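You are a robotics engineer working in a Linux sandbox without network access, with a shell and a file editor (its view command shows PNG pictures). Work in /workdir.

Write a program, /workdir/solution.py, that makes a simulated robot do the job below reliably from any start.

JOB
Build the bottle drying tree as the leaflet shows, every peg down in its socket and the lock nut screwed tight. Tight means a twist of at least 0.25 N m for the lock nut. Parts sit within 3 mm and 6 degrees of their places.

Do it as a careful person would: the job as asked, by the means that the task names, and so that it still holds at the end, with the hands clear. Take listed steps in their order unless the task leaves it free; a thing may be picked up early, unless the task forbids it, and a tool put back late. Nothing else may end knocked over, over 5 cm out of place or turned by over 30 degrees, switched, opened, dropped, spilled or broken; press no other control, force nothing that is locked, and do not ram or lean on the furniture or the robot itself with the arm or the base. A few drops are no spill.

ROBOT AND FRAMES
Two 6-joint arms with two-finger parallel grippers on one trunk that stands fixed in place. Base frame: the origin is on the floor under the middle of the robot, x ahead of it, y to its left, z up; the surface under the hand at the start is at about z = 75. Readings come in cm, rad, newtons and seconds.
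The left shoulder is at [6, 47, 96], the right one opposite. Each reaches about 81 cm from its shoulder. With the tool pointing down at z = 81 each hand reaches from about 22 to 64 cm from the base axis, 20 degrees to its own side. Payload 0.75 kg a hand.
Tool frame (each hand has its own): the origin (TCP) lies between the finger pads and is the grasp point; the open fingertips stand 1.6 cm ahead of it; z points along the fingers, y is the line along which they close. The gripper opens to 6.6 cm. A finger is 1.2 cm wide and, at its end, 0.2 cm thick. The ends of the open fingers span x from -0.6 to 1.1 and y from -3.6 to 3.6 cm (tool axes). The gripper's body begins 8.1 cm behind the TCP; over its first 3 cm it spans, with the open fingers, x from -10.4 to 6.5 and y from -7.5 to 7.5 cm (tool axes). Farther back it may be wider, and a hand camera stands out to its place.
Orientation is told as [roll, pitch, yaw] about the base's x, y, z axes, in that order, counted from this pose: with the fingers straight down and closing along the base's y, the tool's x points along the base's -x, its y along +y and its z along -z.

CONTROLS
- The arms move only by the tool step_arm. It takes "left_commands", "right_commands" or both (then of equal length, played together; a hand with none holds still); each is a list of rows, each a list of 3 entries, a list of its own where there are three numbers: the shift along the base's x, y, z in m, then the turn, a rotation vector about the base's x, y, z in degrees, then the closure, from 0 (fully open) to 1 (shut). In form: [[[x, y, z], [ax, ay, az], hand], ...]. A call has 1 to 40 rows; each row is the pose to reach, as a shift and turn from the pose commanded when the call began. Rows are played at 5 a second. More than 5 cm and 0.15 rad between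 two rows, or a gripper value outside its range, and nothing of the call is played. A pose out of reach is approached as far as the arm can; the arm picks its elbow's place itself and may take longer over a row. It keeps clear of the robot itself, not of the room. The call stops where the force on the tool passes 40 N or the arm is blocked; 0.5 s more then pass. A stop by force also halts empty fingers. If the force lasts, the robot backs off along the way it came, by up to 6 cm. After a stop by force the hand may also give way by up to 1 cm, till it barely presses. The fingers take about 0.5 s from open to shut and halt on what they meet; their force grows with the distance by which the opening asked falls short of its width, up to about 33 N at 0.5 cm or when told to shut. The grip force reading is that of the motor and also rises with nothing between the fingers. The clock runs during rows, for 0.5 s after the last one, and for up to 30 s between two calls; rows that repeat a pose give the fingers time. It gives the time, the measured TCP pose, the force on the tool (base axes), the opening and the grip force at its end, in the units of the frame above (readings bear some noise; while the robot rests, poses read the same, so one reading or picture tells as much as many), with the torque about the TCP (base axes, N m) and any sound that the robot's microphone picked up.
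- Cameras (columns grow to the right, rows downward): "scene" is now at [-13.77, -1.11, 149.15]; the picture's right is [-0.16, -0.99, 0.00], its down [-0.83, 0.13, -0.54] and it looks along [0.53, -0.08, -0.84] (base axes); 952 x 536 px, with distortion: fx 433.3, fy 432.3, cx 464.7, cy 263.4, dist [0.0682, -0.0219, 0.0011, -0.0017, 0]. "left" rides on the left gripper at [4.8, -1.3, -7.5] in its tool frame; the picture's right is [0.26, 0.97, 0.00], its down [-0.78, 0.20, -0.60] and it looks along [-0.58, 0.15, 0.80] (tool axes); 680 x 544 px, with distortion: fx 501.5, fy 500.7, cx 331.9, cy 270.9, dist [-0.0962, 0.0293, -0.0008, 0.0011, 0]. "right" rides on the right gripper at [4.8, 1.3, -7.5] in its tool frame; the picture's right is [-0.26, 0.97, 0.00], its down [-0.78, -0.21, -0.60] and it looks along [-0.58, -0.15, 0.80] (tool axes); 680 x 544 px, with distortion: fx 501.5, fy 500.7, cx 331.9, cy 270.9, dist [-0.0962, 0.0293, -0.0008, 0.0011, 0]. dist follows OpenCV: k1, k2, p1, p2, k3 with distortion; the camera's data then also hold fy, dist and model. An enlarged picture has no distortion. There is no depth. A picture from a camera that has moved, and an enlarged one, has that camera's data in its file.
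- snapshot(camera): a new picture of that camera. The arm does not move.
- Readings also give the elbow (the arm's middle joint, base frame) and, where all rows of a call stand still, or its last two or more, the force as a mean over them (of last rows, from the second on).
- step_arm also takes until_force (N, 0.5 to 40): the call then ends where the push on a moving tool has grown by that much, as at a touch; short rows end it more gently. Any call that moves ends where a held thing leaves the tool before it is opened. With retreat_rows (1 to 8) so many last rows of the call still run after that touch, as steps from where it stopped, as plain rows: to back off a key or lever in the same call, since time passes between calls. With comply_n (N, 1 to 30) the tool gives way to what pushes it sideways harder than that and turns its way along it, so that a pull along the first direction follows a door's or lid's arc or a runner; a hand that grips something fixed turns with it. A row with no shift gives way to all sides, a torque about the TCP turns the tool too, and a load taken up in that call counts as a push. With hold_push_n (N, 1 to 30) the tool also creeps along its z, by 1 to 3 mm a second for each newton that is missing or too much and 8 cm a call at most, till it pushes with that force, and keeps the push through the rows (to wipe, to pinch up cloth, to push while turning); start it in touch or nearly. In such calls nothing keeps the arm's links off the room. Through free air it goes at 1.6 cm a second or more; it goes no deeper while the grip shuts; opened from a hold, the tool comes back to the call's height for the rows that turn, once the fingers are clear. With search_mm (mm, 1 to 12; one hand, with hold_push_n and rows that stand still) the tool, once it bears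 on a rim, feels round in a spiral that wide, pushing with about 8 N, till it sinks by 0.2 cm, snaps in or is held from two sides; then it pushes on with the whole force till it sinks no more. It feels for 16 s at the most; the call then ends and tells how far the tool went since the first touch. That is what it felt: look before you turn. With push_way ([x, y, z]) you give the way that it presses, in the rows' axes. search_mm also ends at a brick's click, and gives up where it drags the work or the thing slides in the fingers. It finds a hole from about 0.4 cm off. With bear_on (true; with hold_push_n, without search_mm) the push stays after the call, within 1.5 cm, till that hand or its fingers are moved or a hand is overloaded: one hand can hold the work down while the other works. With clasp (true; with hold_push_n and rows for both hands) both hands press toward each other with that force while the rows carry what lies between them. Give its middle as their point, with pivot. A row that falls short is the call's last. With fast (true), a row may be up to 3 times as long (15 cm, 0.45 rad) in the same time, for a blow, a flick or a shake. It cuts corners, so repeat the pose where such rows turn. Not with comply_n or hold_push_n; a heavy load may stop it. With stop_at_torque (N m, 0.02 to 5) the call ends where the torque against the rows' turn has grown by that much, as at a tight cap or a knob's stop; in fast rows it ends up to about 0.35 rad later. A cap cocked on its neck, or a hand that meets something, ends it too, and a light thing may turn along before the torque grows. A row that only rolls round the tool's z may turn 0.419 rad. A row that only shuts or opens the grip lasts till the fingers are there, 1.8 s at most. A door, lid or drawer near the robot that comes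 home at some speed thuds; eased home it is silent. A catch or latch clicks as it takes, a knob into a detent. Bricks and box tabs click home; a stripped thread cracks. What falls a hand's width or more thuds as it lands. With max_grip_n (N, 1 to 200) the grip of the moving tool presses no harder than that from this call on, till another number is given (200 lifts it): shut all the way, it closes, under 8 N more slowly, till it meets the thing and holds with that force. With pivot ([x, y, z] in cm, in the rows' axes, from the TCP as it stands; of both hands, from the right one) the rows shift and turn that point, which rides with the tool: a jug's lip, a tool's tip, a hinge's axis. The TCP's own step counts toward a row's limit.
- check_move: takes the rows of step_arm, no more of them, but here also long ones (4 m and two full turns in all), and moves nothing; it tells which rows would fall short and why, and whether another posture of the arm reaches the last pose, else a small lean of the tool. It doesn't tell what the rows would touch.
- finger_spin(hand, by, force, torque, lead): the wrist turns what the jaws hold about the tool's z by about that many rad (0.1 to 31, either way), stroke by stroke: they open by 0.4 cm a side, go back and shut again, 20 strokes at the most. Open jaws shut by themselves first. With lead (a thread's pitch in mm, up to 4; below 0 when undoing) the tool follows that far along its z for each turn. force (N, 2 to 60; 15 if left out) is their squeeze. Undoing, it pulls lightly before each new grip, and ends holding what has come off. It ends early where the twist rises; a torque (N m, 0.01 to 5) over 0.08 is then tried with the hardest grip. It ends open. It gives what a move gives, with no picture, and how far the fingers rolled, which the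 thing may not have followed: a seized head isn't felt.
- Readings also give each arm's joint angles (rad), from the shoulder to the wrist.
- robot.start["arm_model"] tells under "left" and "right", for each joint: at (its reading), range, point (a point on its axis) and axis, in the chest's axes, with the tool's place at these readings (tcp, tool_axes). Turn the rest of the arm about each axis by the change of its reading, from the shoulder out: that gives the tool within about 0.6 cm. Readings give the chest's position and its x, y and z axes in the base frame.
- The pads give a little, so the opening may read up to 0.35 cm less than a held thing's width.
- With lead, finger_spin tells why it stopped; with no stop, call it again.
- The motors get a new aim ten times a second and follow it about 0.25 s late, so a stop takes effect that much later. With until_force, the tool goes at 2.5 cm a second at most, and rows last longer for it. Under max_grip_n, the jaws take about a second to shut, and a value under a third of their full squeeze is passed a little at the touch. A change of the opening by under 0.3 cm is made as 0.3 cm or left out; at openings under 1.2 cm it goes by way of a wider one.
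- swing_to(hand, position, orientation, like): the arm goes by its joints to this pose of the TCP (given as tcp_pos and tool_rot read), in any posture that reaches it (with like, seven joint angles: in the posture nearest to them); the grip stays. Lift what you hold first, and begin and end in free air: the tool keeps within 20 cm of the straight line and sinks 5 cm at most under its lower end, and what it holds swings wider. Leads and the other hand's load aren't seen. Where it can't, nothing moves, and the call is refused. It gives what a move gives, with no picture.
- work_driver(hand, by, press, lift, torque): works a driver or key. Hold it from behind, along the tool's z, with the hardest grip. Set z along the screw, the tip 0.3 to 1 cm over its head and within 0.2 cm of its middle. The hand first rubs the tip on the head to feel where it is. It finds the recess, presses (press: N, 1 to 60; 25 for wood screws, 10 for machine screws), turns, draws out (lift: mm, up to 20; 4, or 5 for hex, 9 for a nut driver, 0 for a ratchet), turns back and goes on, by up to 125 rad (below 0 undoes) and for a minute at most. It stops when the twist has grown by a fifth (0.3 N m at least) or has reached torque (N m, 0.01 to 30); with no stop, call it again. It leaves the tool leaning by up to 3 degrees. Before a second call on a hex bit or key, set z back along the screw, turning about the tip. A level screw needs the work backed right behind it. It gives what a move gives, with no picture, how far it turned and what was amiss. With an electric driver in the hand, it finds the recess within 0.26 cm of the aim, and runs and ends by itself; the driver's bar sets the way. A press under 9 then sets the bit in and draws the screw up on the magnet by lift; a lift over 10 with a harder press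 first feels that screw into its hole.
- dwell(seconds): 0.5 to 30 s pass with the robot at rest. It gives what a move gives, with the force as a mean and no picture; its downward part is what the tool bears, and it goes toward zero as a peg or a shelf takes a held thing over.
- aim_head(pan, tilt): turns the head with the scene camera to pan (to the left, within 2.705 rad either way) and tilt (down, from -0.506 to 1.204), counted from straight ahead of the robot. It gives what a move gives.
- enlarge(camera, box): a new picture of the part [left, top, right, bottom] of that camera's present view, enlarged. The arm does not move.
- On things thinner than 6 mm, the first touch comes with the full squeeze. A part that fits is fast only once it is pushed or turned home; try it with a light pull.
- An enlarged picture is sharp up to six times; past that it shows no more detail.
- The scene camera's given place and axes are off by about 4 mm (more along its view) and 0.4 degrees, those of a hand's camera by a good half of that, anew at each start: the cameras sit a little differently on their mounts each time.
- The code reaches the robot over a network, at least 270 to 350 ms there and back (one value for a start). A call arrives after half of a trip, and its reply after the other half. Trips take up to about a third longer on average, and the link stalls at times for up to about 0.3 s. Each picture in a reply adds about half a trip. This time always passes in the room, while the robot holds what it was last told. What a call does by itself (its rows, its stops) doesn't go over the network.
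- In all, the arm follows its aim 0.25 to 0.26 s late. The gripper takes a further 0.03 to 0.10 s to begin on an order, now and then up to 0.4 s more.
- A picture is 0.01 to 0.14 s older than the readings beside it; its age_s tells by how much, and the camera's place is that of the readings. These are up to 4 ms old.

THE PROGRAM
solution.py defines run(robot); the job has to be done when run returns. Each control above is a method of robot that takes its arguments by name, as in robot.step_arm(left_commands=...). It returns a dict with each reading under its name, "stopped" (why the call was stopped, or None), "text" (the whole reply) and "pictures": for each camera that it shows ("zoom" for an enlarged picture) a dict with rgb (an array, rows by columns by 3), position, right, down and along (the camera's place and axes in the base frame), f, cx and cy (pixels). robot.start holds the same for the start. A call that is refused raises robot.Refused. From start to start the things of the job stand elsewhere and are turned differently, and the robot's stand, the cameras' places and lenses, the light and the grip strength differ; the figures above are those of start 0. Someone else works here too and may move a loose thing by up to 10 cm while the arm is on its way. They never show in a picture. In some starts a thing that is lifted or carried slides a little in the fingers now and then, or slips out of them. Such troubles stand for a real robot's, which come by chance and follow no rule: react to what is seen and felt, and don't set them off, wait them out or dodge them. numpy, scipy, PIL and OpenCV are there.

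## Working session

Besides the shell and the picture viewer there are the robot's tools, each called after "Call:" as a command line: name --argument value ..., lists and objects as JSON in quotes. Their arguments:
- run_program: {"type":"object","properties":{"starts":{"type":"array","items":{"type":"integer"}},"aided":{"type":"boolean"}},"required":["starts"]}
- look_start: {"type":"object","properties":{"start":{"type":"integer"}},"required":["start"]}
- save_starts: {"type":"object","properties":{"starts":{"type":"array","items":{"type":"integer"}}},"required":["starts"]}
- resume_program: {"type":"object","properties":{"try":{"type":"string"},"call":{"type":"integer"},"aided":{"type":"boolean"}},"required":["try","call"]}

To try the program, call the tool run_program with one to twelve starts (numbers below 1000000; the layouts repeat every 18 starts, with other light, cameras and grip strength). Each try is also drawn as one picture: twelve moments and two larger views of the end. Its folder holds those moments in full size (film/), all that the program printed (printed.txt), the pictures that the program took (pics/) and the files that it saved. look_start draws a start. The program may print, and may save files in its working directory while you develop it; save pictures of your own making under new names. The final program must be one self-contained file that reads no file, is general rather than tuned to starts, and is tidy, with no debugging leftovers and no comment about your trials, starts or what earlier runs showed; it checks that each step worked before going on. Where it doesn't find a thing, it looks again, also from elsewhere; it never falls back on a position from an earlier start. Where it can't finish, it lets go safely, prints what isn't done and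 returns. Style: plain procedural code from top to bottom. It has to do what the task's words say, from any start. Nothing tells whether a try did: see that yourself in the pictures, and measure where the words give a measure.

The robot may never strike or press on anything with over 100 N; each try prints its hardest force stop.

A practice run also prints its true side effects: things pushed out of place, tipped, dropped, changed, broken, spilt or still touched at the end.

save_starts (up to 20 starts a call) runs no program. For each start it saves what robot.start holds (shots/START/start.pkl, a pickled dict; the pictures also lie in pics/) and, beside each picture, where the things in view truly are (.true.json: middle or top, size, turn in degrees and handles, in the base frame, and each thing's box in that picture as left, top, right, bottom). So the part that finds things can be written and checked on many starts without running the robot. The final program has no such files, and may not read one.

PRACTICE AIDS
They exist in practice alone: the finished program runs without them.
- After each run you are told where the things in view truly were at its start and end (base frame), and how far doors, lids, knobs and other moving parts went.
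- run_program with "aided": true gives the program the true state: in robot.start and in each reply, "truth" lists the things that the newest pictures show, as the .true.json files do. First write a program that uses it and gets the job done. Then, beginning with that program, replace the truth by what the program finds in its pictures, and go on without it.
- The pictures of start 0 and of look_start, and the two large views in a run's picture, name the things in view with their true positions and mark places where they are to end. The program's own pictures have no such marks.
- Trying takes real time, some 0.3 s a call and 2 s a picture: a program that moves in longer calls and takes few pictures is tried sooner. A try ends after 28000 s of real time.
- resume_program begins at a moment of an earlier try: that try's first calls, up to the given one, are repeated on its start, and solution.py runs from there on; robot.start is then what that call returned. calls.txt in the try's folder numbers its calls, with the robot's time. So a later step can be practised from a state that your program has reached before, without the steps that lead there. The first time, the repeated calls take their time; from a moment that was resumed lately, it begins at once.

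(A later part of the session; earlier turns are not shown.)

```bash
cd /workdir && cat src/00_head.py src/10_shapes.py src/15_arm_model.py src/18_belief.py
```

```text
"""Builds the bottle drying tree. Lengths are in cm, angles in rad, poses are 4 x 4 matrices."""
import itertools

import cv2
import numpy as np
from scipy.linalg import block_diag
from scipy.spatial import ConvexHull
from scipy.spatial.distance import cdist
from scipy.spatial.transform import Rotation

DEG = np.pi / 180
X, Y, Z = np.eye(3)


# ---------------------------------------------------------------- geometry

def unit(v):
    return np.asarray(v, float) / np.linalg.norm(v, axis=-1, keepdims=True)


def norm(v):
    return float(np.linalg.norm(v))


def rot(vector):
    return cv2.Rodrigues(np.asarray(vector, float))[0]


def rotvec(matrix):
    return Rotation.from_matrix(matrix[:3, :3]).as_rotvec()


def frame(position=(0, 0, 0), axes=np.eye(3)):
    pose = np.eye(4)
    pose[:3, :3], pose[:3, 3] = axes, position
    return pose


def spin(vector):
    return frame(axes=rot(vector))


def inv(pose):
    return frame(-pose[:3, 3] @ pose[:3, :3], pose[:3, :3].T)


def place(pose, points):
    return np.asarray(points, float) @ pose[:3, :3].T + pose[:3, 3]


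def nudge(pose, twist):
    """The pose shifted by twist[:3] and turned about its own origin by twist[3:], in base axes."""
    return frame(pose[:3, 3] + twist[:3], rot(twist[3:]) @ pose[:3, :3])


def twist_to(start, goal):
    return np.r_[goal[:3, 3] - start[:3, 3], rotvec(goal[:3, :3] @ start[:3, :3].T)]


def angle(a, b):
    return float(np.arccos(np.clip(unit(a) @ unit(b), -1, 1)))


def wrap(value, period=2 * np.pi):
    return (value + period / 2) % period - period / 2


def heading(vector):
    return float(np.arctan2(vector[1], vector[0]))


def turn_onto(a, b):
    """The least rotation that takes direction a to direction b."""
    axis = np.cross(a, b)
    return rot(axis / max(norm(axis), 1e-9) * angle(a, b))


# ---------------------------------------------------------------- the parts' shapes
# A shape holds edge samples (point, tangent and, on a tube's outline, its signed radius),
# convex solids (as planes) that hide what lies behind them, and balls to keep the hands off.

SIZE = dict(hub_r=2.0, hub_h=4.6, ring_r=1.89, ring_h=2.0, hole=1.03,
            lean=35 * DEG, mouth_out=4.0, mouth_up=2.91, socket_len=2.7, socket_r=0.95, bore_r=0.63,
            peg_r=0.6, tray_r=11.15, rim=0.4, rim_h=1.85, floor_h=0.4, collar_r=2.6, collar_h=1.6,
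            post=1.0, post_h=21.25, bevel=0.25, stud_r=0.47, stud_h=23.1,
            nut_r=2.26, nut_h=3.0, neck_r=1.7, neck_h=1.65, nut_bevel=0.28,
            rack_h=1.9, board_x=26.0, board_y=38.0, board_h=1.2)
PEG_LENGTH = {"long": 11.5, "short": 8.0}
FACES = 14


def circle(centre, axis, radius, count):
    turn = np.arange(count) * 2 * np.pi / count
    flat = np.c_[np.cos(turn), np.sin(turn), np.zeros(count)]
    return centre + radius * flat @ turn_onto(Z, axis).T


def hull(points):
    """The planes of the points' convex hull, padded to a common count."""
    planes = np.unique(ConvexHull(points).equations.round(5), axis=0)
    return planes[np.minimum(np.arange(FACES + 2), len(planes) - 1)]


def line_edges(a, b, step, radius=0.0):
    count = max(2, round(norm(np.subtract(b, a)) / step))
    share = (np.arange(count)[:, None] + 0.5) / count
    return np.c_[a + share * np.subtract(b, a), np.tile([*unit(np.subtract(b, a)), radius, step], (count, 1))]


def loop_edges(corners, step):
    return np.vstack([line_edges(a, b, step) for a, b in zip(corners, np.roll(corners, 1, 0))])


def circle_edges(centre, axis, radius, step):
    points = circle(centre, axis, radius, round(2 * np.pi * radius / step))
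    return np.c_[points, unit(np.cross(axis, points - centre)), np.tile([0, step], (len(points), 1))]


def make_shape(edges=(), solids=(), balls=()):
    return {"edges": np.vstack([np.zeros((0, 8)), *edges]),
            "solids": np.reshape(solids, (-1, FACES + 2, 4)),
            "balls": np.vstack([np.zeros((0, 4)), *balls])}


def join(*shapes):
    return {key: np.concatenate([shape[key] for shape in shapes]) for key in shapes[0]}


def moved(shape, pose):
    edges, solids, balls = (shape[key].copy() for key in ("edges", "solids", "balls"))
    edges[:, :3], edges[:, 3:6] = place(pose, edges[:, :3]), edges[:, 3:6] @ pose[:3, :3].T
    solids[..., :3] = solids[..., :3] @ pose[:3, :3].T
    solids[..., 3] -= solids[..., :3] @ pose[:3, 3]
    balls[:, :3] = place(pose, balls[:, :3])
    return {"edges": edges, "solids": solids, "balls": balls}


def tube(low, high, radius, step=0.25, ends=(True, True)):
    """An upright cylinder between two heights."""
    edges = [line_edges(low * Z, high * Z, step, side * radius) for side in (-1, 1)]
    edges += [circle_edges(z * Z, Z, radius, step) for z, shown in zip((low, high), ends) if shown]
    solid = hull(np.vstack([circle(z * Z, Z, radius, FACES) for z in (low, high)]))
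    ball = min(radius, 0.6, (high - low) / 2)
    heights = np.linspace(low + ball, high - ball, max(2, round((high - low) / 0.7)))
    rings = [circle(z * Z, Z, radius - ball, max(1, round(8 * (radius - ball)))) for z in heights]
    return make_shape(edges, [solid], [np.c_[ring, np.full(len(ring), ball)] for ring in rings])


def square(half, z):
    return np.array([[half, half, z], [-half, half, z], [-half, -half, z], [half, -half, z]])


def sleeve(radius, height):
    """A spacer ring or a hub's body; the origin is in the middle of its underside."""
    holes = [loop_edges(square(SIZE["hole"], z), 0.15) for z in (0, height)]
    return join(tube(0, height, radius), make_shape(holes))


def socket_pose(colour, index):
    """A socket's mouth on its hub, with z pointing out of it."""
    turn = spin(Z * (index * 90 + (45 if colour == "green" else 0)) * DEG)
    return turn @ frame([SIZE["mouth_out"], 0, SIZE["mouth_up"]], rot(Y * SIZE["lean"]))


def hub_shape(colour):
    socket = join(tube(-SIZE["socket_len"], 0, SIZE["socket_r"], 0.2),
                  make_shape([circle_edges(0 * Z, Z, SIZE["bore_r"], 0.15)]))
    return join(sleeve(SIZE["hub_r"], SIZE["hub_h"]), *[moved(socket, socket_pose(colour, i)) for i in range(4)])


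def ring_shape():
    return sleeve(SIZE["ring_r"], SIZE["ring_h"])


def peg_shape(length):
    """A peg; the origin is in the middle of its lower end."""
    return tube(0.1, length - 0.1, SIZE["peg_r"], 0.25)


def nut_shape():
    top, neck, radius, bevel = (SIZE[key] for key in ("nut_h", "neck_h", "nut_r", "nut_bevel"))
    return join(tube(0, neck, SIZE["neck_r"], ends=(True, False)), tube(neck, top - bevel, radius),
                make_shape([circle_edges(top * Z, Z, radius - bevel, 0.25)]))


def base_shape():
    """The tray with its square post; the origin is in the middle of its underside."""
    radius, rim, half, top, bevel = (SIZE[key] for key in ("tray_r", "rim_h", "post", "post_h", "bevel"))
    foot, shoulder, crown = square(half, SIZE["collar_h"]), square(half, top), square(half - bevel, top + bevel)
    edges = [circle_edges(z * Z, Z, r, 0.7) for z, r in ((0, radius), (rim, radius), (rim, radius - SIZE["rim"]))]
    edges += [line_edges(a, b, 0.35) for a, b in zip(foot, shoulder)]
    edges += [loop_edges(foot, 0.25), loop_edges(shoulder, 0.15)]
    wall = np.c_[circle((rim - 0.4) * Z, Z, radius - 0.3, 90), np.full(90, 0.4)]
    post = np.c_[np.linspace(SIZE["collar_h"] * Z, (top - 1) * Z, 24), np.full(24, 1.4 * half)]
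    floor = hull(np.vstack([circle(z * Z, Z, radius, FACES) for z in (0, SIZE["floor_h"])]))
    return join(make_shape(edges, [floor, hull(np.vstack([foot, shoulder, crown]))], [wall, post]),
                tube(SIZE["floor_h"], SIZE["collar_h"], SIZE["collar_r"], 0.3),
                tube(top + bevel, SIZE["stud_h"], SIZE["stud_r"], 0.2, (False, True)))


def box_corners(xs, ys, zs):
    return np.array([[x, y, z] for x in xs for y in ys for z in zs], float)


def slab(half_x, half_y, low, high, step):
    """A box about the z axis, with balls along its upper edges."""
    loops = [square(1.0, z) * [half_x, half_y, 1] for z in (low, high)]
    ball = min((high - low) / 2, 0.6)
    rim = loop_edges(square(1.0, high - ball) * [half_x - ball, half_y - ball, 1], 1.2)[:, :3]
    return make_shape([loop_edges(loop, step) for loop in loops], [hull(np.vstack(loops))], [np.c_[rim, np.full(len(rim), ball)]])


def rack_holes(kind):
    return [np.array([x, y, 0]) for x in ((-2.75, 2.75) if kind == "long" else (0,)) for y in (-6.6, -2.2, 2.2, 6.6)]


def rack_shape(kind):
    return slab(4.35 if kind == "long" else 1.55, 8.5, 0, SIZE["rack_h"], 0.5)


def leaflet_shape():
    """The sheet, leaning back; the origin is in the middle of its foot."""
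    grid = np.array([[x, y, -0.8, 0.8] for x in np.linspace(-14.5, 14.5, 15) for y in np.linspace(-20.5, 20.5, 21)])
    sheet = join(slab(14.85, 21, -0.3, 0, 1.2), make_shape(balls=[grid]))
    return moved(sheet, spin(-Y * 61 * DEG) @ frame([14.85, 0, 0]))


def gripper_blocks(hand, width):
    """The corners of the gripper's convex blocks in its tool frame; the fingers come first."""
    blocks = []
    for side in (-1, 1):
        tip = box_corners((-0.6, 0.6), side * (width / 2 + np.array([0, 0.2])), [1.6])
        heel = box_corners((-3.0, 2.7), side * (width / 2 + np.array([0.5, 2.6])), [-4.9, -7.5])
        blocks.append(np.vstack([tip, heel]))
    lens = 1.3 * SIDE[hand]
    return blocks + [box_corners((-3.0, 2.7), (-7.5, 7.5), (-7.4, -10.5)),
                     box_corners((-4.3, 1.8), (-2.5, 2.5), (-8.1, -22)),
                     box_corners((-11.8, -4), (-2.2, 2.2), (-9, -13.8)),
                     box_corners((2.7, 5.9), (lens - 1, lens + 1), (-6.7, -8.9))]



# ---------------------------------------------------------------- the arms' model

SIDE = {"left": -1, "right": 1}
UPPER, BEND, FORE, HAND = 30.585, 0.196, 30.0, 19.98
LOWEST = np.array([-2.9, -1.7, 0.48, -2.95, 0.28, -2.95])
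HIGHEST = np.array([2.9, 1.17, 2.75, 2.95, 2.1, 2.95])
TOOL_DOWN = np.diag([-1.0, 1.0, -1.0])


def shoulder(hand):
    return np.array([6.0, -47.0 * SIDE[hand], 96.0])


def links(hand, joints):
    """The tool's pose, and each joint's axis and a point on it."""
    swing = rot(Z * SIDE[hand] * joints[0])
    fore = swing @ rot(Y * (joints[1] + joints[2]))
    rolled = fore @ rot(Z * SIDE[hand] * joints[3])
    axes = rolled @ rot(Y * joints[4]) @ rot(Z * SIDE[hand] * joints[5])
    elbow = shoulder(hand) + UPPER * (swing @ rot(Y * (joints[1] + BEND)))[:, 2]
    wrist = elbow + FORE * fore[:, 2]
    ways = [SIDE[hand] * Z, swing[:, 1], swing[:, 1], SIDE[hand] * fore[:, 2], rolled[:, 1], SIDE[hand] * axes[:, 2]]
    return frame(wrist + HAND * axes[:, 2], axes), np.array(ways), np.array([shoulder(hand)] * 2 + [elbow] + [wrist] * 3)


def forward(hand, joints):
    return links(hand, joints)[0]


def backward(hand, pose):
    """The joint angles for a tool pose, with the elbow up and the wrist bent forward."""
    wrist = pose[:3, 3] - HAND * pose[:3, 2] - shoulder(hand)
    bend = np.arccos(np.clip((wrist @ wrist - UPPER ** 2 - FORE ** 2) / (2 * UPPER * FORE), -1, 1))
    lift = np.arctan2(norm(wrist[:2]), wrist[2]) - np.arctan2(FORE * np.sin(bend), UPPER + FORE * np.cos(bend))
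    rest = (rot(Z * heading(wrist)) @ rot(Y * (lift + bend))).T @ pose[:3, :3]
    return np.array([SIDE[hand] * heading(wrist), lift - BEND, bend + BEND, SIDE[hand] * heading(rest[:, 2]),
                     np.arccos(np.clip(rest[2, 2], -1, 1)), SIDE[hand] * np.arctan2(rest[2, 1], -rest[2, 0])])


def tool_axes(azimuth, tilt):
    """The fingers point down, lifted by tilt toward the azimuth, and close level; the camera is below."""
    return rot(Z * azimuth) @ rot(Y * (np.pi - tilt))


def weight_torques(hand, joints):
    """How hard the arm's own weight turns each joint, in N m."""
    tool, ways, points = links(hand, joints)
    masses = np.array([0.8, 0.6, 1.0])
    middles = np.array([(points[1] + points[2]) / 2, (points[2] + points[3]) / 2, points[3] + 9 * tool[:3, 2]])
    return np.array([0.0981 * masses[first:] @ np.cross(middles[first:] - point, -Z) @ way
                     for first, way, point in zip((0, 0, 1, 2, 2, 2), ways, points)])


def friction_lag(hand, joints, ways):
    """How far each joint's aim has to lie from the joint to keep it going this way (+1 or -1)."""
    torques = weight_torques(hand, joints)
    sag = -torques * [0, 3.4, 1.7, 5, 6, 0]
    drag = np.array([2.3, 7.8, 7.8, 1.8, 2.6, 2.0]) + np.abs(torques) * [0, 1.6, 0, 0, 0, 0]
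    return (sag + ways * drag) / 1000


# ---------------------------------------------------------------- what is believed
# One Kalman filter holds the arms' joint errors, the cameras' mounts and the poses of all things.
# An item has six numbers in it: a shift and a turn from its anchor, which rides on its parent.

def doubt(shift, turn, axes=np.eye(3)):
    """A pose's covariance from its errors along (cm) and about (degrees) the given axes."""
    both = np.kron(np.eye(2), axes[:3, :3])
    return both @ np.diag(np.r_[np.ones(3) * shift, np.ones(3) * turn * DEG] ** 2) @ both.T


def new_slot(job, cov):
    count = len(job["mean"])
    job["mean"], job["cov"] = np.r_[job["mean"], np.zeros(6)], block_diag(job["cov"], cov)
    return slice(count, count + 6)


def clear_slot(job, slot, cov):
    job["mean"][slot], job["cov"][slot], job["cov"][:, slot] = 0, 0, 0
    job["cov"][slot, slot] = cov


def new_item(job, parent, anchor, cov, **fields):
    return dict(fields, parent=parent, anchor=anchor, slot=new_slot(job, cov))


def attach(job, item, parent, pose, cov):
    """Starts the item anew at this pose, riding on the parent."""
    item.update(parent=parent, anchor=inv(pose_of(job, parent)) @ pose)
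    clear_slot(job, item["slot"], cov)


def loosen(job, item, cov):
    job["cov"][item["slot"], item["slot"]] += cov


def joint_error(job, arm):
    return job["mean"][arm["offset"]] + job["mean"][arm["wobble"]]


def joints_of(job, arm):
    return arm["read"] + joint_error(job, arm)


def pose_of(job, item):
    if item is None:
        return np.eye(4)
    if "hand" in item:
        return forward(item["hand"], joints_of(job, item))
    twist = job["mean"][item["slot"]]
    return pose_of(job, item["parent"]) @ item["anchor"] @ frame(twist[:3], rot(twist[3:]))


def screws(job, item):
    """How the item moves (at the base's origin, and its turn) with each of the filter's numbers."""
    if item is None:
        return np.zeros((6, len(job["mean"])))
    if "hand" in item:
        motion = screws(job, None)
        _, ways, points = links(item["hand"], joints_of(job, item))
        motion[:, item["offset"]] = motion[:, item["wobble"]] = np.c_[np.cross(points, ways), ways].T
        return motion
    motion = screws(job, item["parent"])
    ways = (pose_of(job, item["parent"]) @ item["anchor"])[:3, :3].T
    motion[:, item["slot"]] = np.block([[ways, 0 * ways], [np.cross(pose_of(job, item)[:3, 3], ways), ways]]).T
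    return motion


def scatter(job, item, other, point):
    """The error to expect, along each base axis, between two items at a point."""
    motion = screws(job, item) - screws(job, other)
    motion = motion[:3] + np.cross(motion[3:].T, point).T
    return np.sqrt(np.diag(motion @ job["cov"] @ motion.T))
```

```bash
cd /workdir && cat src/20_vision.py src/25_finding.py
```

```text
# ---------------------------------------------------------------- fitting shapes to pictures

def told_pose(picture):
    left, _, right = np.linalg.svd(np.array([picture["right"], picture["down"], picture["along"]]).T)
    return frame(picture["position"], left @ right)


def make_view(job, camera, picture):
    """A picture as seen from the camera's mount, with the solids of the arms that stand in the way."""
    rgb = np.asarray(picture["rgb"])
    return {"camera": camera, "rgb": rgb,
            "soft": cv2.GaussianBlur(rgb.astype(np.float32), (0, 0), 0.9),
            "focal": np.array([picture["f"], picture.get("fy", picture["f"])]),
            "centre": np.array([picture["cx"], picture["cy"]]),
            "dist": np.array(picture.get("dist", np.zeros(5)), float),
            "screens": np.concatenate([arm_solids(job, arm, camera["parent"] is arm) for arm in job["arms"].values()]),
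            "pose": pose_of(job, camera)}


def arm_solids(job, arm, fingers_only):
    tool, _, points = links(arm["hand"], joints_of(job, arm))
    blocks = [place(tool, block) for block in gripper_blocks(arm["hand"], arm["width"])]
    for a, b in zip(points[1:3], points[2:4]):
        blocks.append(np.vstack([circle(end, unit(b - a), 4, 6) for end in (a, b)]))
    return np.array([hull(block) for block in (blocks[:2] if fingers_only else blocks)])


def project(view, points):
    """The points' pixels and depths."""
    local = place(inv(view["pose"]), np.atleast_2d(points))
    depth = np.maximum(local[:, 2], 1e-3)
    x, y = np.clip(local[:, :2] / depth[:, None], -1.8, 1.8).T
    k1, k2, p1, p2, k3 = view["dist"]
    r2 = x * x + y * y
    gain = 1 + k1 * r2 + k2 * r2 ** 2 + k3 * r2 ** 3
    bent = np.c_[x * gain + 2 * p1 * x * y + p2 * (r2 + 2 * x * x), y * gain + 2 * p2 * x * y + p1 * (r2 + 2 * y * y)]
    return bent * view["focal"] + view["centre"], depth


def sight_line(view, pixel):
    matrix = np.array([[view["focal"][0], 0, view["centre"][0]], [0, view["focal"][1], view["centre"][1]], Z])
    flat = cv2.undistortPoints(np.array([[pixel]], float), matrix, view["dist"])[0, 0]
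    return view["pose"][:3, :3] @ unit([*flat, 1])


def at_height(view, pixel, z):
    eye, way = view["pose"][:3, 3], sight_line(view, pixel)
    return eye + way * (z - eye[2]) / way[2]


def inside(view, pixels, border=4):
    return np.all((pixels > border) & (pixels < np.array(view["rgb"].shape[1::-1]) - 1 - border), axis=-1)


def hidden(points, eye, solids):
    """Which points have a solid between them and the eye."""
    near = np.einsum("spk,nk->snp", solids[..., :3], points) + solids[:, None, :, 3] + 0.02
    far = (solids[..., :3] @ eye + solids[..., 3] + 0.02)[:, None]
    cross = near / np.where(np.abs(near - far) < 1e-9, 1e-9, near - far)
    enter = np.where(near > far, cross, 0).max(2, initial=0)
    leave = np.where(near <= far, cross, 1).min(2, initial=1)
    return np.any(enter < leave, axis=0)


def outline(view, shape, pose, keep=slice(None)):
    """A shape's edge samples in the view: points, pixels, normals, depths and lengths in pixels."""
    edges = shape["edges"][keep]
    points, along, radius = place(pose, edges[:, :3]), edges[:, 3:6] @ pose[:3, :3].T, edges[:, 6:7]
    to_eye = view["pose"][:3, 3] - points
    to_eye -= along * np.sum(to_eye * along, 1, keepdims=True)
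    reach = np.linalg.norm(to_eye, axis=1, keepdims=True) + 1e-9
    cosine = np.minimum(np.abs(radius) / reach, 1)
    points = points + (np.abs(radius) * cosine * to_eye + radius * np.sqrt(1 - cosine ** 2) * np.cross(along, to_eye)) / reach
    pixels, depth = project(view, points)
    run = (project(view, points + 0.01 * along)[0] - pixels) * 100
    length = np.linalg.norm(run, axis=1) + 1e-9
    return points, pixels, run[:, ::-1] * [1, -1] / length[:, None], depth, length * edges[:, 7]


def in_front(job, view, thing):
    """The solids that may hide some of the thing: its own, the arms' and those of things in line with it."""
    eye, solids, cones = view["pose"][:3, 3], [view["screens"]], []
    others = [thing] + [other for other in job["things"] if other is not thing]
    if thing["parent"] is not None and "shape" in thing["parent"]:
        others.append(thing["parent"])
    for other in others:
        pose, points = pose_of(job, other), other["shape"]["edges"][:, :3]
        middle, size = place(pose, points.mean(0)) - eye, np.linalg.norm(points - points.mean(0), axis=1).max() + 1
        cones.append((middle, np.arcsin(min(1, size / norm(middle)))))
        if angle(middle, cones[0][0]) < cones[-1][1] + cones[0][1]:
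            solids.append(moved(other["shape"], pose)["solids"])
    return np.concatenate(solids)


def shown(job, view, thing):
    """The numbers of the thing's edge samples that the view shows."""
    points, pixels, _, depth, _ = outline(view, thing["shape"], pose_of(job, thing))
    keep = np.flatnonzero(inside(view, pixels) & (depth > 2))
    return keep[~hidden(points[keep], view["pose"][:3, 3], in_front(job, view, thing))] if len(keep) else keep


def pixel_pull(view, points, pixels, ways, depth):
    """How far each pixel goes along its way as its point is moved by a screw."""
    pull = np.c_[ways * view["focal"], -np.sum(ways * (pixels - view["centre"]), 1)] / depth[:, None]
    pull = pull @ view["pose"][:3, :3].T
    return np.c_[pull, np.cross(points, pull)]


def sample(image, pixels):
    pixels = pixels.astype(np.float32)
    return cv2.remap(image, pixels[..., 0], pixels[..., 1], cv2.INTER_LINEAR, borderMode=cv2.BORDER_REPLICATE)


def seek_edges(view, pixels, normals, spread):
    """For each sample: how far along its normal the likeliest edge lies, and how clear it is (0 to 1)."""
    half = int(2.5 * spread) + 3
    steps = np.arange(-half, half + 1.0)
    line = pixels[:, None] + steps[:, None] * normals[:, None]
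    across = (normals[:, ::-1] * [1.5, -1.5])[:, None]
    middle, before, after = (sample(view["soft"], line + side * across) for side in (0, -1, 1))
    light = cv2.blur(middle.mean(2), (9, 1))[:, 1:-1] + 25
    profile = (middle + before + after) / 3
    slope = np.linalg.norm(profile[:, 2:] - profile[:, :-2], axis=2) / light
    slant = np.linalg.norm(after - before, axis=2)[:, 1:-1] / light
    centre, left, right = slope[:, 1:-1], slope[:, :-2], slope[:, 2:]
    clear = np.clip(centre - 0.8 * slant[:, 1:-1] - 0.03, 0, None)
    clear = np.where((centre >= left) & (centre > right), clear / (clear + 0.1), 0)
    best = np.argmax(clear * np.exp(-0.5 * (steps[2:-2] / spread) ** 2), axis=1)
    at = np.arange(len(best)), best
    shift = 0.5 * (right[at] - left[at]) / np.maximum(2 * centre[at] - left[at] - right[at], 1e-6)
    return steps[2:-2][best] + np.clip(shift, -0.5, 0.5), clear[at]


def edge_maps(view):
    """For eight directions of an edge's normal, how much each pixel looks like such an edge; at half size."""
    if "maps" not in view:
        light = cv2.blur(view["soft"].mean(2), (9, 9))[..., None] + 25
        du, dv = (cv2.Sobel(view["soft"], -1, *order, scale=0.25) / light for order in ((1, 0), (0, 1)))
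        uu, uv, vv = (du * du).sum(2), (du * dv).sum(2), (dv * dv).sum(2)
        maps = []
        for turn in np.arange(8) * np.pi / 8:
            c, s = np.float32(np.cos(turn)), np.float32(np.sin(turn))
            across = np.sqrt(np.maximum(c * c * uu + 2 * c * s * uv + s * s * vv, 0))
            along = np.sqrt(np.maximum(uu + vv - across ** 2, 0))
            edge = (across - 1.5 * along).clip(-0.1, None) / (across + along + 0.15)
            maps.append(cv2.GaussianBlur(edge, (0, 0), 1.8)[::2, ::2])
        view["maps"] = np.array(maps)
    return view["maps"]


def follow(job, views):
    for view in views:
        view["pose"] = pose_of(job, view["camera"])


def search(job, view, things, cov):
    """Tries the things' outlines wherever the doubt lets them be, and moves the belief to the best place.

    Gives the score there and the doubt that is left."""
    samples = []
    for thing in things:
        points, pixels, normals, depth, length = outline(view, thing["shape"], pose_of(job, thing), shown(job, view, thing))
        motion = screws(job, thing) - screws(job, view["camera"])
        pulls = np.stack([pixel_pull(view, points, pixels, way + 0 * pixels, depth) @ motion for way in np.eye(2)], 1)
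        samples.append((pixels, normals, length, pulls))
    pixels, normals, length, pulls = (np.concatenate(part) for part in zip(*samples))
    if len(pixels) < 8:
        return 0.0, cov
    few = np.searchsorted(np.cumsum(length), (np.arange(200) + 0.5) / 200 * length.sum())
    pixels, normals, pulls = pixels[few], normals[few], pulls[few]
    spread = pulls @ np.linalg.cholesky(cov)
    common, own = spread.mean(0), spread - spread.mean(0)
    wander = common @ common.T + 4 * np.eye(2)
    reach = int(min(1.6 * np.sqrt(np.linalg.eigvalsh(wander)[1]), 70))
    bend = np.sqrt(np.mean(np.sum(np.einsum("nk,nkm->nm", normals, own) ** 2, 1)))
    draws = np.random.default_rng(0).normal(size=(int(min(1 + bend ** 3 / 4, 200)), own.shape[2]))
    draws[0] = 0
    shifts = 2 * np.stack(np.mgrid[-reach:reach + 1, -reach:reach + 1][::-1], -1)
    odds = np.float32(-0.004 * np.einsum("vui,ij,vuj->vu", shifts, np.linalg.inv(wander), shifts))
    maps = np.pad(edge_maps(view), ((0, 0), (reach, reach), (reach, reach)))
    bins = np.round(np.arctan2(normals[:, 1], normals[:, 0]) * 8 / np.pi).astype(int) % 8
    best, gaps = -1.0, None
    for draw in draws:
        bent, scores = pixels + own @ draw, np.zeros_like(odds)
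        seen = inside(view, bent, 1)
        for (u, v), way in zip(np.round(bent[seen] / 2).astype(int), bins[seen]):
            scores += maps[way, v:v + 2 * reach + 1, u:u + 2 * reach + 1]
        scores = scores / len(bins) + odds
        if scores.max() > best:
            best, gaps = float(scores.max()), bent - pixels + shifts.reshape(-1, 2)[scores.argmax()]
    rows = np.einsum("nk,nkm->nm", normals, pulls) / 20
    gain = np.linalg.solve(rows @ cov @ rows.T + np.eye(len(rows)), rows @ cov).T
    job["mean"] = job["mean"] + gain @ np.sum(gaps * normals, 1) / 20
    cov = cov - gain @ rows @ cov
    return best, (cov + cov.T) / 2


def fit(job, views, groups, spreads=(5, 4, 3, 2, 1.5, 1.2)):
    """Finds the belief under which the edges of the things meet those in the views.

    The groups of things are searched for one after the other. The filter stays as it is till
    the result is adopted. Each thing gets its "match": the share of its edges in view that were met."""
    prior, cov, things = job["mean"].copy(), job["cov"], [thing for group in groups for thing in group]
    for view in views:
        for group in groups:
            follow(job, views)
            cov = search(job, view, group, cov)[1]
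    stiff = np.linalg.inv(job["cov"])
    for turn, spread in enumerate(spreads):
        follow(job, views)
        if turn % 3 == 0:
            pairs = [(view, thing, keep) for view in views for thing in things for keep in [shown(job, view, thing)] if len(keep)]
        terms = []
        for view, thing, keep in pairs:
            points, pixels, normals, depth, length = outline(view, thing["shape"], pose_of(job, thing), keep)
            terms.append((screws(job, thing) - screws(job, view["camera"]), pixel_pull(view, points, pixels, normals, depth),
                          length, *seek_edges(view, pixels, normals, spread)))
        step = np.zeros(len(prior))
        for _ in range(4):
            total, pull = stiff.copy(), stiff @ (prior - job["mean"])
            for motion, rows, length, gap, clear in terms:
                miss = (gap - rows @ (motion @ step)) / (0.6 * spread)
                trust = clear * np.minimum(length / 15, 1) / (1 + miss ** 2) ** 2 / (0.6 * spread) ** 2
                total += motion.T @ (rows.T @ (rows * trust[:, None])) @ motion
                pull += motion.T @ (rows.T @ (gap * trust))
            step = np.linalg.solve(total, pull)
        job["mean"] = job["mean"] + step
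    for thing in things:
        mine = [term[2:] for term, pair in zip(terms, pairs) if pair[1] is thing]
        thing["seen"] = sum(length.sum() for length, _, _ in mine)
        met = sum(length @ (np.minimum(clear * 2, 1) * (np.abs(gap) < 1.8)) for length, gap, clear in mine)
        thing["match"] = met / max(thing["seen"], 1)
    cov = np.linalg.inv(total)
    result = {"mean": job["mean"], "cov": (cov + cov.T) / 2, "surprise": (job["mean"] - prior) @ stiff @ (job["mean"] - prior)}
    job["mean"] = prior
    follow(job, views)
    return result


def adopt(job, result):
    job["mean"], job["cov"] = result["mean"], result["cov"]


# ---------------------------------------------------------------- finding the things

BOARD_TOP = 76.2
SHAPES = {"base": base_shape(), "ring": ring_shape(), "red": hub_shape("red"), "green": hub_shape("green"),
          "nut": nut_shape(), "long": peg_shape(PEG_LENGTH["long"]), "short": peg_shape(PEG_LENGTH["short"]),
          "long rack": rack_shape("long"), "short rack": rack_shape("short"), "leaflet": leaflet_shape(),
          "board": slab(SIZE["board_x"], SIZE["board_y"], -SIZE["board_h"], 0, 1.5)}
COLOUR = {"base": "red", "ring": "black", "red": "red", "green": "green", "nut": "black", "long": "white", "short": "blue"}
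RADIUS = {"base": 9.0, "ring": 1.9, "red": 3.2, "green": 3.2, "nut": 2.3, "long": 6.0, "short": 4.0}
MIDDLE = {"base": 1.0, "ring": 1.0, "red": 2.3, "green": 2.3, "nut": 1.8, "long": 6.5, "short": 5.0}


def new_thing(job, kind):
    return new_item(job, None, np.eye(4), doubt(1, 1), kind=kind, shape=SHAPES[kind], placed=False)


def drop(job, thing):
    job["things"] = [other for other in job["things"] if other is not thing]


def scale_of(view):
    """The pixels to a cm on the board, in the middle of the view."""
    middle = at_height(view, np.array(view["rgb"].shape[1::-1]) / 2, BOARD_TOP)
    return view["focal"][0] / np.clip(project(view, middle)[1][0], 10, 150)


def colour_mask(view, colour):
    if colour not in view:
        red, green, blue = np.moveaxis(view["soft"] + 6, 2, 0)
        small = cv2.medianBlur(cv2.resize(view["rgb"], None, fx=0.125, fy=0.125, interpolation=cv2.INTER_AREA), 21)
        around = cv2.resize(small, red.shape[::-1]).astype(np.float32) + 6
        wide = np.ones((int(2.2 * scale_of(view)) | 1,) * 2)
        view[colour] = np.float32({
            "red": red - green - 2 * np.abs(green - blue) > 0.25 * red,
            "green": green > 1.2 * np.maximum(red, blue),
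            "blue": blue > 1.25 * np.maximum(red, green),
            "white": (blue > 1.2 * cv2.morphologyEx(blue, cv2.MORPH_OPEN, wide)) & (blue > 0.5 * red) & (blue < 1.3 * red),
            "black": (red < 0.55 * around[..., 0]) & (red < 1.6 * blue) & (np.maximum(green, blue) < 1.6 * red)}[colour])
    return view[colour]


def colour_share(job, view, thing):
    """The share of the thing's body that has its colour in the view."""
    points = place(pose_of(job, thing), thing["shape"]["balls"][:, :3])
    pixels = project(view, points)[0]
    others = [moved(other["shape"], pose_of(job, other))["solids"] for other in job["things"] if other is not thing]
    seen = inside(view, pixels) & ~hidden(points, view["pose"][:3, 3], np.concatenate([view["screens"], *others]))
    return float(sample(colour_mask(view, COLOUR[thing["kind"]]), pixels[seen, None]).mean()) if seen.any() else 0.0


def blobs(view, kind, least):
    """Where on the board there is a patch of about the kind's colour and size, and how clear it is."""
    height, reach = BOARD_TOP + MIDDLE[kind], RADIUS[kind] * scale_of(view)
    mask = cv2.resize(colour_mask(view, COLOUR[kind]), None, fx=0.25, fy=0.25, interpolation=cv2.INTER_AREA)
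    level = cv2.GaussianBlur(mask, (0, 0), reach / 7) - 0.8 * cv2.GaussianBlur(mask, (0, 0), reach / 2.5)
    tops = (level == cv2.dilate(level, np.ones((5, 5)))) & (level > least)
    found = []
    for v, u in np.argwhere(tops):
        pixel = np.array([u, v]) * 4 + 1.5
        point = at_height(view, pixel, height)
        if inside(view, pixel, reach / 2) and sight_line(view, pixel)[2] < 0 and 18 < point[0] < 85 and abs(point[1]) < 70:
            found.append((level[v, u], point * [1, 1, 0] + BOARD_TOP * Z))
    return found


def board_margin(job, points):
    """How far points lie within the board's outline."""
    local = np.abs(place(inv(pose_of(job, job["board"])), points))
    return np.minimum(SIZE["board_x"] - local[..., 0], SIZE["board_y"] - local[..., 1])


def rests(job, kind, point):
    """The ways in which a part may stand about a point: poses with their doubts."""
    board = pose_of(job, job["board"])
    local = place(inv(board), point) * [1, 1, 0]
    yaws = [0.0] if kind == "nut" else np.arange(0, 90, 15) * DEG
    turn, margin = (0.5, 0.5, 1 if kind == "nut" else 6), board_margin(job, point)
    ways = [(frame(local, rot(Z * yaw)), doubt([0.7, 0.7, 0.03], turn)) for yaw in yaws if margin > -1.5]
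    if margin < 2:
        out = np.sign(local) * (X if SIZE["board_x"] - abs(local[0]) < SIZE["board_y"] - abs(local[1]) else Y)
        ways += [(frame(local - sink * Z, rot(np.cross(Z, out) * tilt * DEG) @ rot(Z * yaw)), doubt([0.8, 0.8, 0.4], 6))
                 for sink, tilt in ((1.2, 0), (0.8, 13), (0.5, 25)) for yaw in yaws]
    return [(board @ pose, cov) for pose, cov in ways]


def best_of(job, view, thing, parent, ways, company=(), tries=3):
    """The best of some poses for a thing, fitted to the view: its score, the pose to begin from and its doubt."""
    tried = []
    for pose, cov in ways:
        attach(job, thing, parent, pose, cov)
        mean = job["mean"].copy()
        follow(job, [view])
        tried.append((search(job, view, [thing, *company], job["cov"])[0], len(tried), pose_of(job, thing), cov))
        job["mean"] = mean
    fitted = []
    for _, _, pose, cov in sorted(tried, reverse=True)[:tries]:
        attach(job, thing, parent, pose, cov)
        result, mean = fit(job, [view], [[thing, *company]]), job["mean"]
        job["mean"] = result["mean"]
        judged = company or [thing]
        colour = np.mean([colour_share(job, view, one) for one in judged]) if judged[0]["kind"] in COLOUR else 1
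        score = np.mean([one["match"] for one in judged]) * min(1, 0.3 + colour) - 0.003 * result["surprise"]
        if parent is not None:
            balls = moved(thing["shape"], pose_of(job, thing))["balls"]
            sunk = np.minimum(pose_of(job, parent)[2, 3] - balls[:, 2], board_margin(job, balls[:, :3])) + balls[:, 3]
            score -= 0.4 * max(0, sunk.max() - 0.3) * (thing["kind"] in COLOUR)
        fitted.append((score * (thing["seen"] > 100), len(fitted), pose_of(job, thing), cov))
        job["mean"] = mean
    score, _, pose, cov = max(fitted)
    return score, pose, cov


def fix(job, views, thing, parent, pose, cov, company=()):
    attach(job, thing, parent, pose, cov)
    job["things"] += [thing, *company]
    adopt(job, fit(job, views, [[thing, *company]]))


def view_of(views, point):
    """The view that has the point farthest within its borders."""
    def room(view):
        pixel = project(view, point)[0][0]
        return min(*pixel, *(np.array(view["rgb"].shape[1::-1]) - pixel))
    return max(views, key=room)


def spots(views, kind, least):
    """The patches of all views, the clearest first."""
    points = []
    for _, point in sorted((blob for view in views for blob in blobs(view, kind, least)), key=lambda blob: -blob[0]):
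        if all(norm(point - other) > 1.5 for other in points):
            points.append(point)
    return points


def find_base(job, views):
    base = job["base"] = new_thing(job, "base")
    board = job["board"] = new_item(job, None, frame(BOARD_TOP * Z), doubt([0.01, 0.01, 0.3], 0.05),
                                    kind="board", shape=SHAPES["board"])
    finds = [best_of(job, view_of(views, point), base, board,
                     [(frame(point, rot(Z * yaw * DEG)), doubt([1.5, 1.5, 0.02], [0.1, 0.1, 10])) for yaw in (-30, 0, 30)])
             for point in spots(views, "base", 0.3)]
    score, pose, cov = max(finds, key=lambda find: find[0], default=(0, None, None))
    if score < 0.4:
        raise Trouble("the base is not found")
    ways = [(frame([*pose[:2, 3], BOARD_TOP], rot(Z * yaw * DEG)) @ frame([ahead, 0, 0]), doubt([0.8, 1.5, 0.3], [0.05, 0.05, 2]))
            for yaw in (-8, -4, 0, 4, 8) for ahead in range(1, 14, 2)]
    fix(job, views, board, None, *best_of(job, job["overview"], board, None, ways, tries=10)[1:])
    fix(job, views, base, board, frame([*pose[:2, 3], pose_of(job, board)[2, 3]], pose[:3, :3]), cov)
    leaflet = new_thing(job, "leaflet")
    ways = [(pose_of(job, board) @ frame([6.5, 0, 0], rot(Z * yaw * DEG)), doubt([2, 3, 0.1], [0.1, 2, 3])) for yaw in (-8, 0, 8)]
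    fix(job, views, leaflet, board, *best_of(job, job["overview"], leaflet, board, ways)[1:])


def find_rack(job, views, kind):
    rack, board = new_thing(job, kind + " rack"), pose_of(job, job["board"])
    pegs = [new_item(job, rack, frame(hole), doubt([0.03, 0.03, 0.03], [0.4, 0.4, 0.01]), kind=kind, shape=SHAPES[kind], placed=False)
            for hole in rack_holes(kind)]
    finds = []
    for point in spots(views, kind, 0.04):
        if board_margin(job, point) > -3 and not taken(job, point, 0) and all(find[0] < 0.75 for find in finds):
            ways = [(frame([*point[:2], board[2, 3]], rot(Z * yaw * DEG)), doubt([2.5, 3, 0.02], [0.1, 0.1, 3]))
                    for yaw in range(-90, 90, 10)]
            finds.append(best_of(job, view_of(views, point), rack, job["board"], ways, pegs))
    score, pose, cov = max(finds, key=lambda find: find[0], default=(0, None, None))
    if score < 0.35:
        raise Trouble(f"the {kind} pegs are not found")
    fix(job, views, rack, job["board"], pose, cov, pegs)
    return score


def taken(job, point, room):
    """Whether a point of the board lies under, or behind, a known thing."""
    for thing in job["things"]:
        if thing["kind"] == "board":
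            continue
        pose = pose_of(job, thing)
        if thing["kind"] == "leaflet":
            if hidden((point + 2 * Z)[None], job["overview"]["pose"][:3, 3], moved(thing["shape"], pose)["solids"])[0]:
                return True
        elif norm(point[:2] - pose[:2, 3]) < room + {"base": 10, "red": 2.5, "green": 2.5}.get(thing["kind"], 1):
            return True
    return False


def find_parts(job, views, parts):
    """Looks for the loose parts among the patches of their colours; gives those that were not found."""
    finds = []
    for kind, part in {part["kind"]: part for part in parts}.items():
        wanted = sum(other["kind"] == kind for other in parts)
        for point in spots(views, kind, 0.2):
            on_table = max(board_margin(job, point + side * Y) for side in (-10, 0, 10)) > -2.5
            if on_table and not taken(job, point, 1) and sum(find[0] > 0.75 and find[3] == kind for find in finds) < wanted:
                finds.append((*best_of(job, view_of(views, point), part, job["board"], rests(job, kind, point)), kind))
    missing = list(parts)
    for score, pose, cov, kind in sorted(finds, key=lambda find: -find[0]):
        part = next((part for part in missing if part["kind"] == kind), None)
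        print(kind,round(score,2),pose[:3,3], part is not None and not taken(job, pose[:3, 3], 1.5)) if VERBOSE else 0
        if part is not None and score > 0.4 and not taken(job, pose[:3, 3], 1.5):
            fix(job, views, part, job["board"], pose, cov)
            missing = [other for other in missing if other is not part]
    return missing
VERBOSE=0
```

```bash
cd /workdir && cat src/30_motion.py src/35_planning.py src/40_steps.py
```

```text
# ---------------------------------------------------------------- moving the arms
# Joint angles are the true ones unless they are called "read" or "aim".

WOBBLE = np.diag(np.array([0.001, 0.0015, 0.0015, 0.002, 0.002, 0.002]) ** 2)
OPENING = 6.6


class Trouble(Exception):
    """A step has not worked."""


def read_pose(reply, hand):
    return frame(reply[hand + "_tcp_pos"], Rotation.from_euler("xyz", reply[hand + "_tool_rot"]).as_matrix() @ TOOL_DOWN)


def take_in(job, reply):
    for hand, arm in job["arms"].items():
        read = backward(hand, read_pose(reply, hand))
        if np.abs(read - arm["read"]).max() > 0.05:
            clear_slot(job, arm["wobble"], WOBBLE)
        else:
            job["cov"][arm["wobble"], arm["wobble"]] += np.diag(np.minimum(np.abs(read - arm["read"]), 0.0005) ** 2)
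        arm.update(read=read, width=reply[hand + "_grip_width"])
    job["reply"] = reply
    return reply


def new_job(robot):
    job = {"robot": robot, "mean": np.zeros(0), "cov": np.zeros((0, 0)), "things": [], "arms": {}, "cameras": {}}
    for hand in SIDE:
        arm = job["arms"][hand] = {
            "hand": hand, "read": np.zeros(6), "aim": None, "ways": np.ones(6), "lag": np.zeros((2, 6)), "closure": 0.0,
            "offset": new_slot(job, np.diag((np.array([1, 1, 1, 3, 3, 3]) * DEG) ** 2)), "wobble": new_slot(job, WOBBLE)}
        mount = inv(read_pose(robot.start, hand)) @ told_pose(robot.start["pictures"][hand])
        job["cameras"][hand] = new_item(job, arm, mount, doubt(0.15, 0.25))
    job["cameras"]["scene"] = new_item(job, None, np.eye(4), doubt([0.35, 0.35, 0.6], 0.4))
    take_in(job, robot.start)
    return job


def look(job, name, around=None, radius=0.0):
    """A view of that camera; given a point, an enlarged one that reaches by the radius round it."""
    camera = job["cameras"][name]
    if around is None:
        return make_view(job, camera, job["robot"].snapshot(camera=name)["pictures"][name])
    whole = job["overview"]
    follow(job, [whole])
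    pixel, depth = project(whole, around)
    size = np.array(whole["rgb"].shape[1::-1])
    half = size / 2 * np.clip(2 * radius * whole["focal"][1] / depth[0] / size[1], 1 / 6, 1)
    middle = np.clip(pixel[0], half, size - half)
    box = [int(value) for value in (*(middle - half), *(middle + half))]
    return make_view(job, camera, job["robot"].enlarge(camera=name, box=box)["pictures"]["zoom"])


def aim_head(job, pan, tilt):
    take_in(job, job["robot"].aim_head(pan=pan, tilt=tilt))
    picture, camera = job["robot"].snapshot(camera="scene")["pictures"]["scene"], job["cameras"]["scene"]
    camera["anchor"] = told_pose(picture)
    job["overview"] = make_view(job, camera, picture)


def aim_for(job, arm, joints, ways):
    learnt = np.where(ways > 0, arm["lag"][0], arm["lag"][1])
    return joints - joint_error(job, arm) + friction_lag(arm["hand"], joints, ways) + learnt


def swing(job, arm, joints):
    """Goes through free air by the robot's own planning, after which the arm's aim is known."""
    arm["ways"] = np.where(joints > joints_of(job, arm), 1.0, -1.0)
    aim = aim_for(job, arm, joints, arm["ways"])
    pose = forward(arm["hand"], aim)
    take_in(job, job["robot"].swing_to(
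        hand=arm["hand"], position=pose[:3, 3].tolist(), like=np.insert(aim, 2, 0).tolist(),
        orientation=Rotation.from_matrix(pose[:3, :3] @ TOOL_DOWN).as_euler("xyz").tolist()))
    arm["aim"] = aim


def play(job, arm, aims, **options):
    """Plays joint aims as rows, with more rows between those that lie too far apart."""
    hand, rows = arm["hand"], []
    for start, end in zip([arm["aim"], *aims], aims):
        step = twist_to(forward(hand, start), forward(hand, end))
        count = int(max(norm(step[:3]) / 4.4, norm(step[3:]) / 0.135)) + 1
        rows += list(np.linspace(start, end, count + 1)[1:])
    for batch in np.array_split(rows, (len(rows) - 1) // 40 + 1):
        twists = [twist_to(forward(hand, arm["aim"]), forward(hand, aim)) for aim in batch]
        commands = [[(twist[:3] / 100).tolist(), (twist[3:] / DEG).tolist(), arm["closure"]] for twist in twists]
        reply = take_in(job, job["robot"].step_arm(**{hand + "_commands": commands}, **options))
        arm["aim"] = batch[-1]
        if reply["stopped"]:
            arm["aim"], arm["unsure"] = arm["read"].copy(), True
            raise Trouble(f"the {hand} arm was stopped: {reply['stopped']}")


def glide(job, arm, path, free=True, rest=1, **options):
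    """Follows joint angles, one set a row, leading each joint by its friction. In free air it learns that lead."""
    aims, last, moving = [], joints_of(job, arm), np.zeros(6, bool)
    for joints in path:
        going = np.abs(joints - last) > 0.0012
        arm["ways"] = np.where(going, np.sign(joints - last), arm["ways"])
        last, moving = np.where(going, joints, last), moving | going
        aims.append(np.where(moving, aim_for(job, arm, joints, arm["ways"]), arm["aim"]))
    play(job, arm, aims + aims[-1:] * rest, **options)
    if free:
        miss = np.clip(path[-1] - joints_of(job, arm), -0.01, 0.01) * moving
        arm["lag"] += 0.7 * miss * [arm["ways"] > 0, arm["ways"] < 0]


def line(job, arm, goal, pace=0.6, start=None):
    """The joint angles along a straight way to a pose, pace cm a row."""
    start = pose_of(job, arm) if start is None else start
    twist = twist_to(start, goal)
    count = int(max(norm(twist[:3]), 25 * norm(twist[3:])) / pace) + 1
    return [backward(arm["hand"], nudge(start, twist * (i + 1) / count)) for i in range(count)]


def settle(job, arm, goal, within=0.1, point=(0, 0, 0), tries=6):
    """Corrects the arm till a point of the tool is that near to where the goal has it; gives the miss."""
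    for attempt in range(tries + 1):
        pose = pose_of(job, arm)
        miss = max(norm(place(pose, point) - place(goal, point)), 8 * norm(twist_to(pose, goal)[3:]))
        if miss < within or attempt == tries:
            return miss
        glide(job, arm, line(job, arm, goal, 1.0))


def set_grip(job, arm, width, **options):
    arm["closure"] = float(np.clip(1 - width / OPENING, 0, 1))
    play(job, arm, [arm["aim"]] * 2, **options)


# ---------------------------------------------------------------- planning

PAD = np.array([0, 0, 0.7])
BLOCKS = {}


def rides_on(item, other):
    return item is not None and (item is other or rides_on(item.get("parent"), other))


def surroundings(job, arm, but=()):
    """What this arm has to keep off, and what it carries (in its tool frame), as balls."""
    balls, load, tool = [], [np.zeros((0, 4))], inv(pose_of(job, arm))
    for thing in job["things"]:
        if rides_on(thing, arm):
            load.append(moved(thing["shape"], tool @ pose_of(job, thing))["balls"][::3])
        elif not any(thing is other for other in but):
            balls.append(moved(thing["shape"], pose_of(job, thing))["balls"])
    for other in job["arms"].values():
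        if other is not arm:
            pose, _, points = links(other["hand"], joints_of(job, other))
            spots = [(0, y, -8.5) for y in (-5, 0, 5)] + [(-9, 0, -11.5), (3.5, 0, -8), (0, 0, -3), (-1, 0, -14)]
            spots = np.vstack([place(pose, spots), np.linspace(points[2], points[3], 7)])
            balls.append(np.c_[spots, np.full(len(spots), 4.0)])
    return {"hand": arm["hand"], "balls": np.vstack(balls), "load": np.vstack(load), "board": pose_of(job, job["board"])}


def floor_under(room, points):
    """The height of what lies under points: the board, the table, unknown things far out, or the robot's stand."""
    local = np.abs(place(inv(room["board"]), points))
    out = np.maximum(local[:, 0] - SIZE["board_x"], local[:, 1] - SIZE["board_y"])
    floor = room["board"][2, 3] - SIZE["board_h"] * (out > 0.4) + np.clip(1.3 * (local[:, 1] - SIZE["board_y"] - 14), 0, 24)
    return np.where(points[:, 0] < 17, np.maximum(floor, 90), floor)


def clearance(room, pose, width, loaded=False):
    """The least gap between the gripper at this pose, and perhaps its load, and the surroundings."""
    key = room["hand"], round(width, 1)
    if key not in BLOCKS:
        blocks = gripper_blocks(*key)
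        BLOCKS[key] = np.vstack(blocks), np.array([hull(block) for block in blocks])
    corners, solids = BLOCKS[key]
    corners, balls = place(pose, corners), room["balls"]
    gaps = [np.min(corners[:, 2] - floor_under(room, corners)), 6.0]
    local = place(inv(pose), balls[:, :3])
    near = np.all(np.abs(local - [-3, 0, -5]) < [14, 13, 21], axis=1)
    if near.any():
        reach = (solids[..., :3] @ local[near].T + solids[..., 3:]).max(1)
        gaps.append(np.min(reach - balls[near, 3]))
    if loaded and len(room["load"]):
        load = place(pose, room["load"][:, :3])
        gaps.append(np.min(load[:, 2] - room["load"][:, 3] - floor_under(room, load)))
        if near.any():
            gaps.append(np.min(cdist(load, balls[near, :3]) - balls[near, 3] - room["load"][:, 3:]))
    return float(min(gaps))


def ease(hand, pose):
    """How far, in rad, the arm at this pose is from the nearest of its limits."""
    joints = backward(hand, pose)
    wrist = pose[:3, 3] - HAND * pose[:3, 2] - shoulder(hand)
    short = min(UPPER + FORE - norm(wrist), norm(wrist[:2]) - 14, 0)
    return float(min(np.min(joints - LOWEST), np.min(HIGHEST - joints))) + short / 10


def merit(room, pose, width, needed=0.25):
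    """Rates a pose by its reach and clearance: 0 where both are ample, below -10 where it can't be taken."""
    reach = ease(room["hand"], pose)
    if reach < 0:
        return -20 + 10 * reach
    gap = clearance(room, pose, width) - needed
    return -20 + gap if gap < 0 else -2 * np.exp(-reach / 0.12) - 2 * np.exp(-gap / 0.4)


def arc(start, goal, first, last, count):
    """Joint angles from start to goal, easing in and out, with the shoulder drawn up on the way."""
    t = np.linspace(0, 1, count + 1)[1:, None]
    lift = 3 * t * (1 - t) * ((1 - t) * first + t * last)
    return start + (3 - 2 * t) * t * t * (goal - start) - lift * np.eye(6)[1]


def travel(job, arm, goal):
    """Takes the tool to a pose by the lowest arc that is clear."""
    hand, room = arm["hand"], surroundings(job, arm)
    if ease(hand, goal) < -0.1:
        raise Trouble(f"a pose is out of the {hand} arm's reach")
    start, end = joints_of(job, arm), backward(hand, goal)
    wanted = min(2.5, *(clearance(room, forward(hand, joints), arm["width"], True) - 0.1 for joints in (start, end)))
    best = -np.inf
    for lifts in sorted(itertools.product((0, 0.12, 0.3, 0.55, 0.9), repeat=2), key=sum):
        poses = [forward(hand, joints) for joints in (start, *arc(start, end, *lifts, 10))]
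        steps = [twist_to(a, b) for a, b in zip(poses, poses[1:])]
        count = int(10 * max(max(norm(step[:3]) / 3.6, norm(step[3:]) / 0.12) for step in steps)) + 3
        path = arc(start, end, *lifts, 2 * count)
        gap = min(clearance(room, forward(hand, joints), arm["width"], True) for joints in path)
        if gap > best and path[:, 1].min() > LOWEST[1]:
            best, chosen = gap, path[1::2]
        if best >= wanted:
            break
    if best < min(wanted, 0.4):
        raise Trouble(f"there is no clear way for the {hand} arm")
    glide(job, arm, chosen)


def go(job, arm, goal, pace=0.6, **options):
    glide(job, arm, line(job, arm, goal, pace), **options)


def rest_pose(hand):
    return frame([28, -56 * SIDE[hand], 108], tool_axes(-0.4 * SIDE[hand], 0))


# ---------------------------------------------------------------- looking

def is_part(thing):
    return thing["kind"] in COLOUR


def observe(job, names, point=None, radius=7.0):
    """Takes a picture with each camera and fits all parts to them; the scene camera enlarges round the point."""
    views = [look(job, name, point if name == "scene" else None, radius) for name in names]
    parts = [thing for thing in job["things"] if is_part(thing)]
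    held = [thing for thing in parts if "hand" in thing["parent"]]
    standing = [thing for thing in parts if "hand" not in thing["parent"]]
    result = fit(job, views, [standing] + [[thing] for thing in held])
    met = sum(thing["match"] * thing["seen"] for thing in parts) / max(1, sum(thing["seen"] for thing in parts))
    if met > 0.5 and result["surprise"] < 80:
        adopt(job, result)
        return True
    return False


def survey(job):
    for hand, arm in job["arms"].items():
        swing(job, arm, backward(hand, rest_pose(hand)))
    aim_head(job, -0.1, 0.8)
    find_base(job, [job["overview"]])
    board = pose_of(job, job["board"])
    views = [look(job, "scene", place(board, [-7, y, 3]), 23) for y in (-27, 0, 25)]
    loosen(job, job["base"], doubt([0.3, 0.3, 0], [0, 0, 5]))
    adopt(job, fit(job, views, [[job["base"]]]))
    for kind in PEG_LENGTH:
        find_rack(job, views, kind)
    missing = find_parts(job, views, [new_thing(job, kind) for kind in ("ring", "ring", "ring", "red", "red", "green", "nut")])
    if missing:
        raise Trouble("not found: " + ", ".join(part["kind"] for part in missing))


def gaze(job, arm, point, azimuth, tilt, distance):
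    """The tool pose that puts a point into the open part of the hand camera's view."""
    axes = tool_axes(azimuth, tilt)
    lens = job["cameras"][arm["hand"]]["anchor"][:3, 3]
    return frame(point - axes @ (lens + distance * unit([-0.5, -0.1 * SIDE[arm["hand"]], 0.86])), axes)


def calibrate(job, arm):
    """Learns the arm's joint errors from views of the base in different postures."""
    point = pose_of(job, job["base"])[:3, 3] + 9 * Z
    toward = heading(point - shoulder(arm["hand"]))
    for turn, tilt in ((0, 15), (-28, 25), (28, 25)):
        travel(job, arm, gaze(job, arm, point, toward + turn * DEG, tilt * DEG, 36))
        if not observe(job, [arm["hand"]]):
            raise Trouble(f"the {arm['hand']} camera does not find the base")
```

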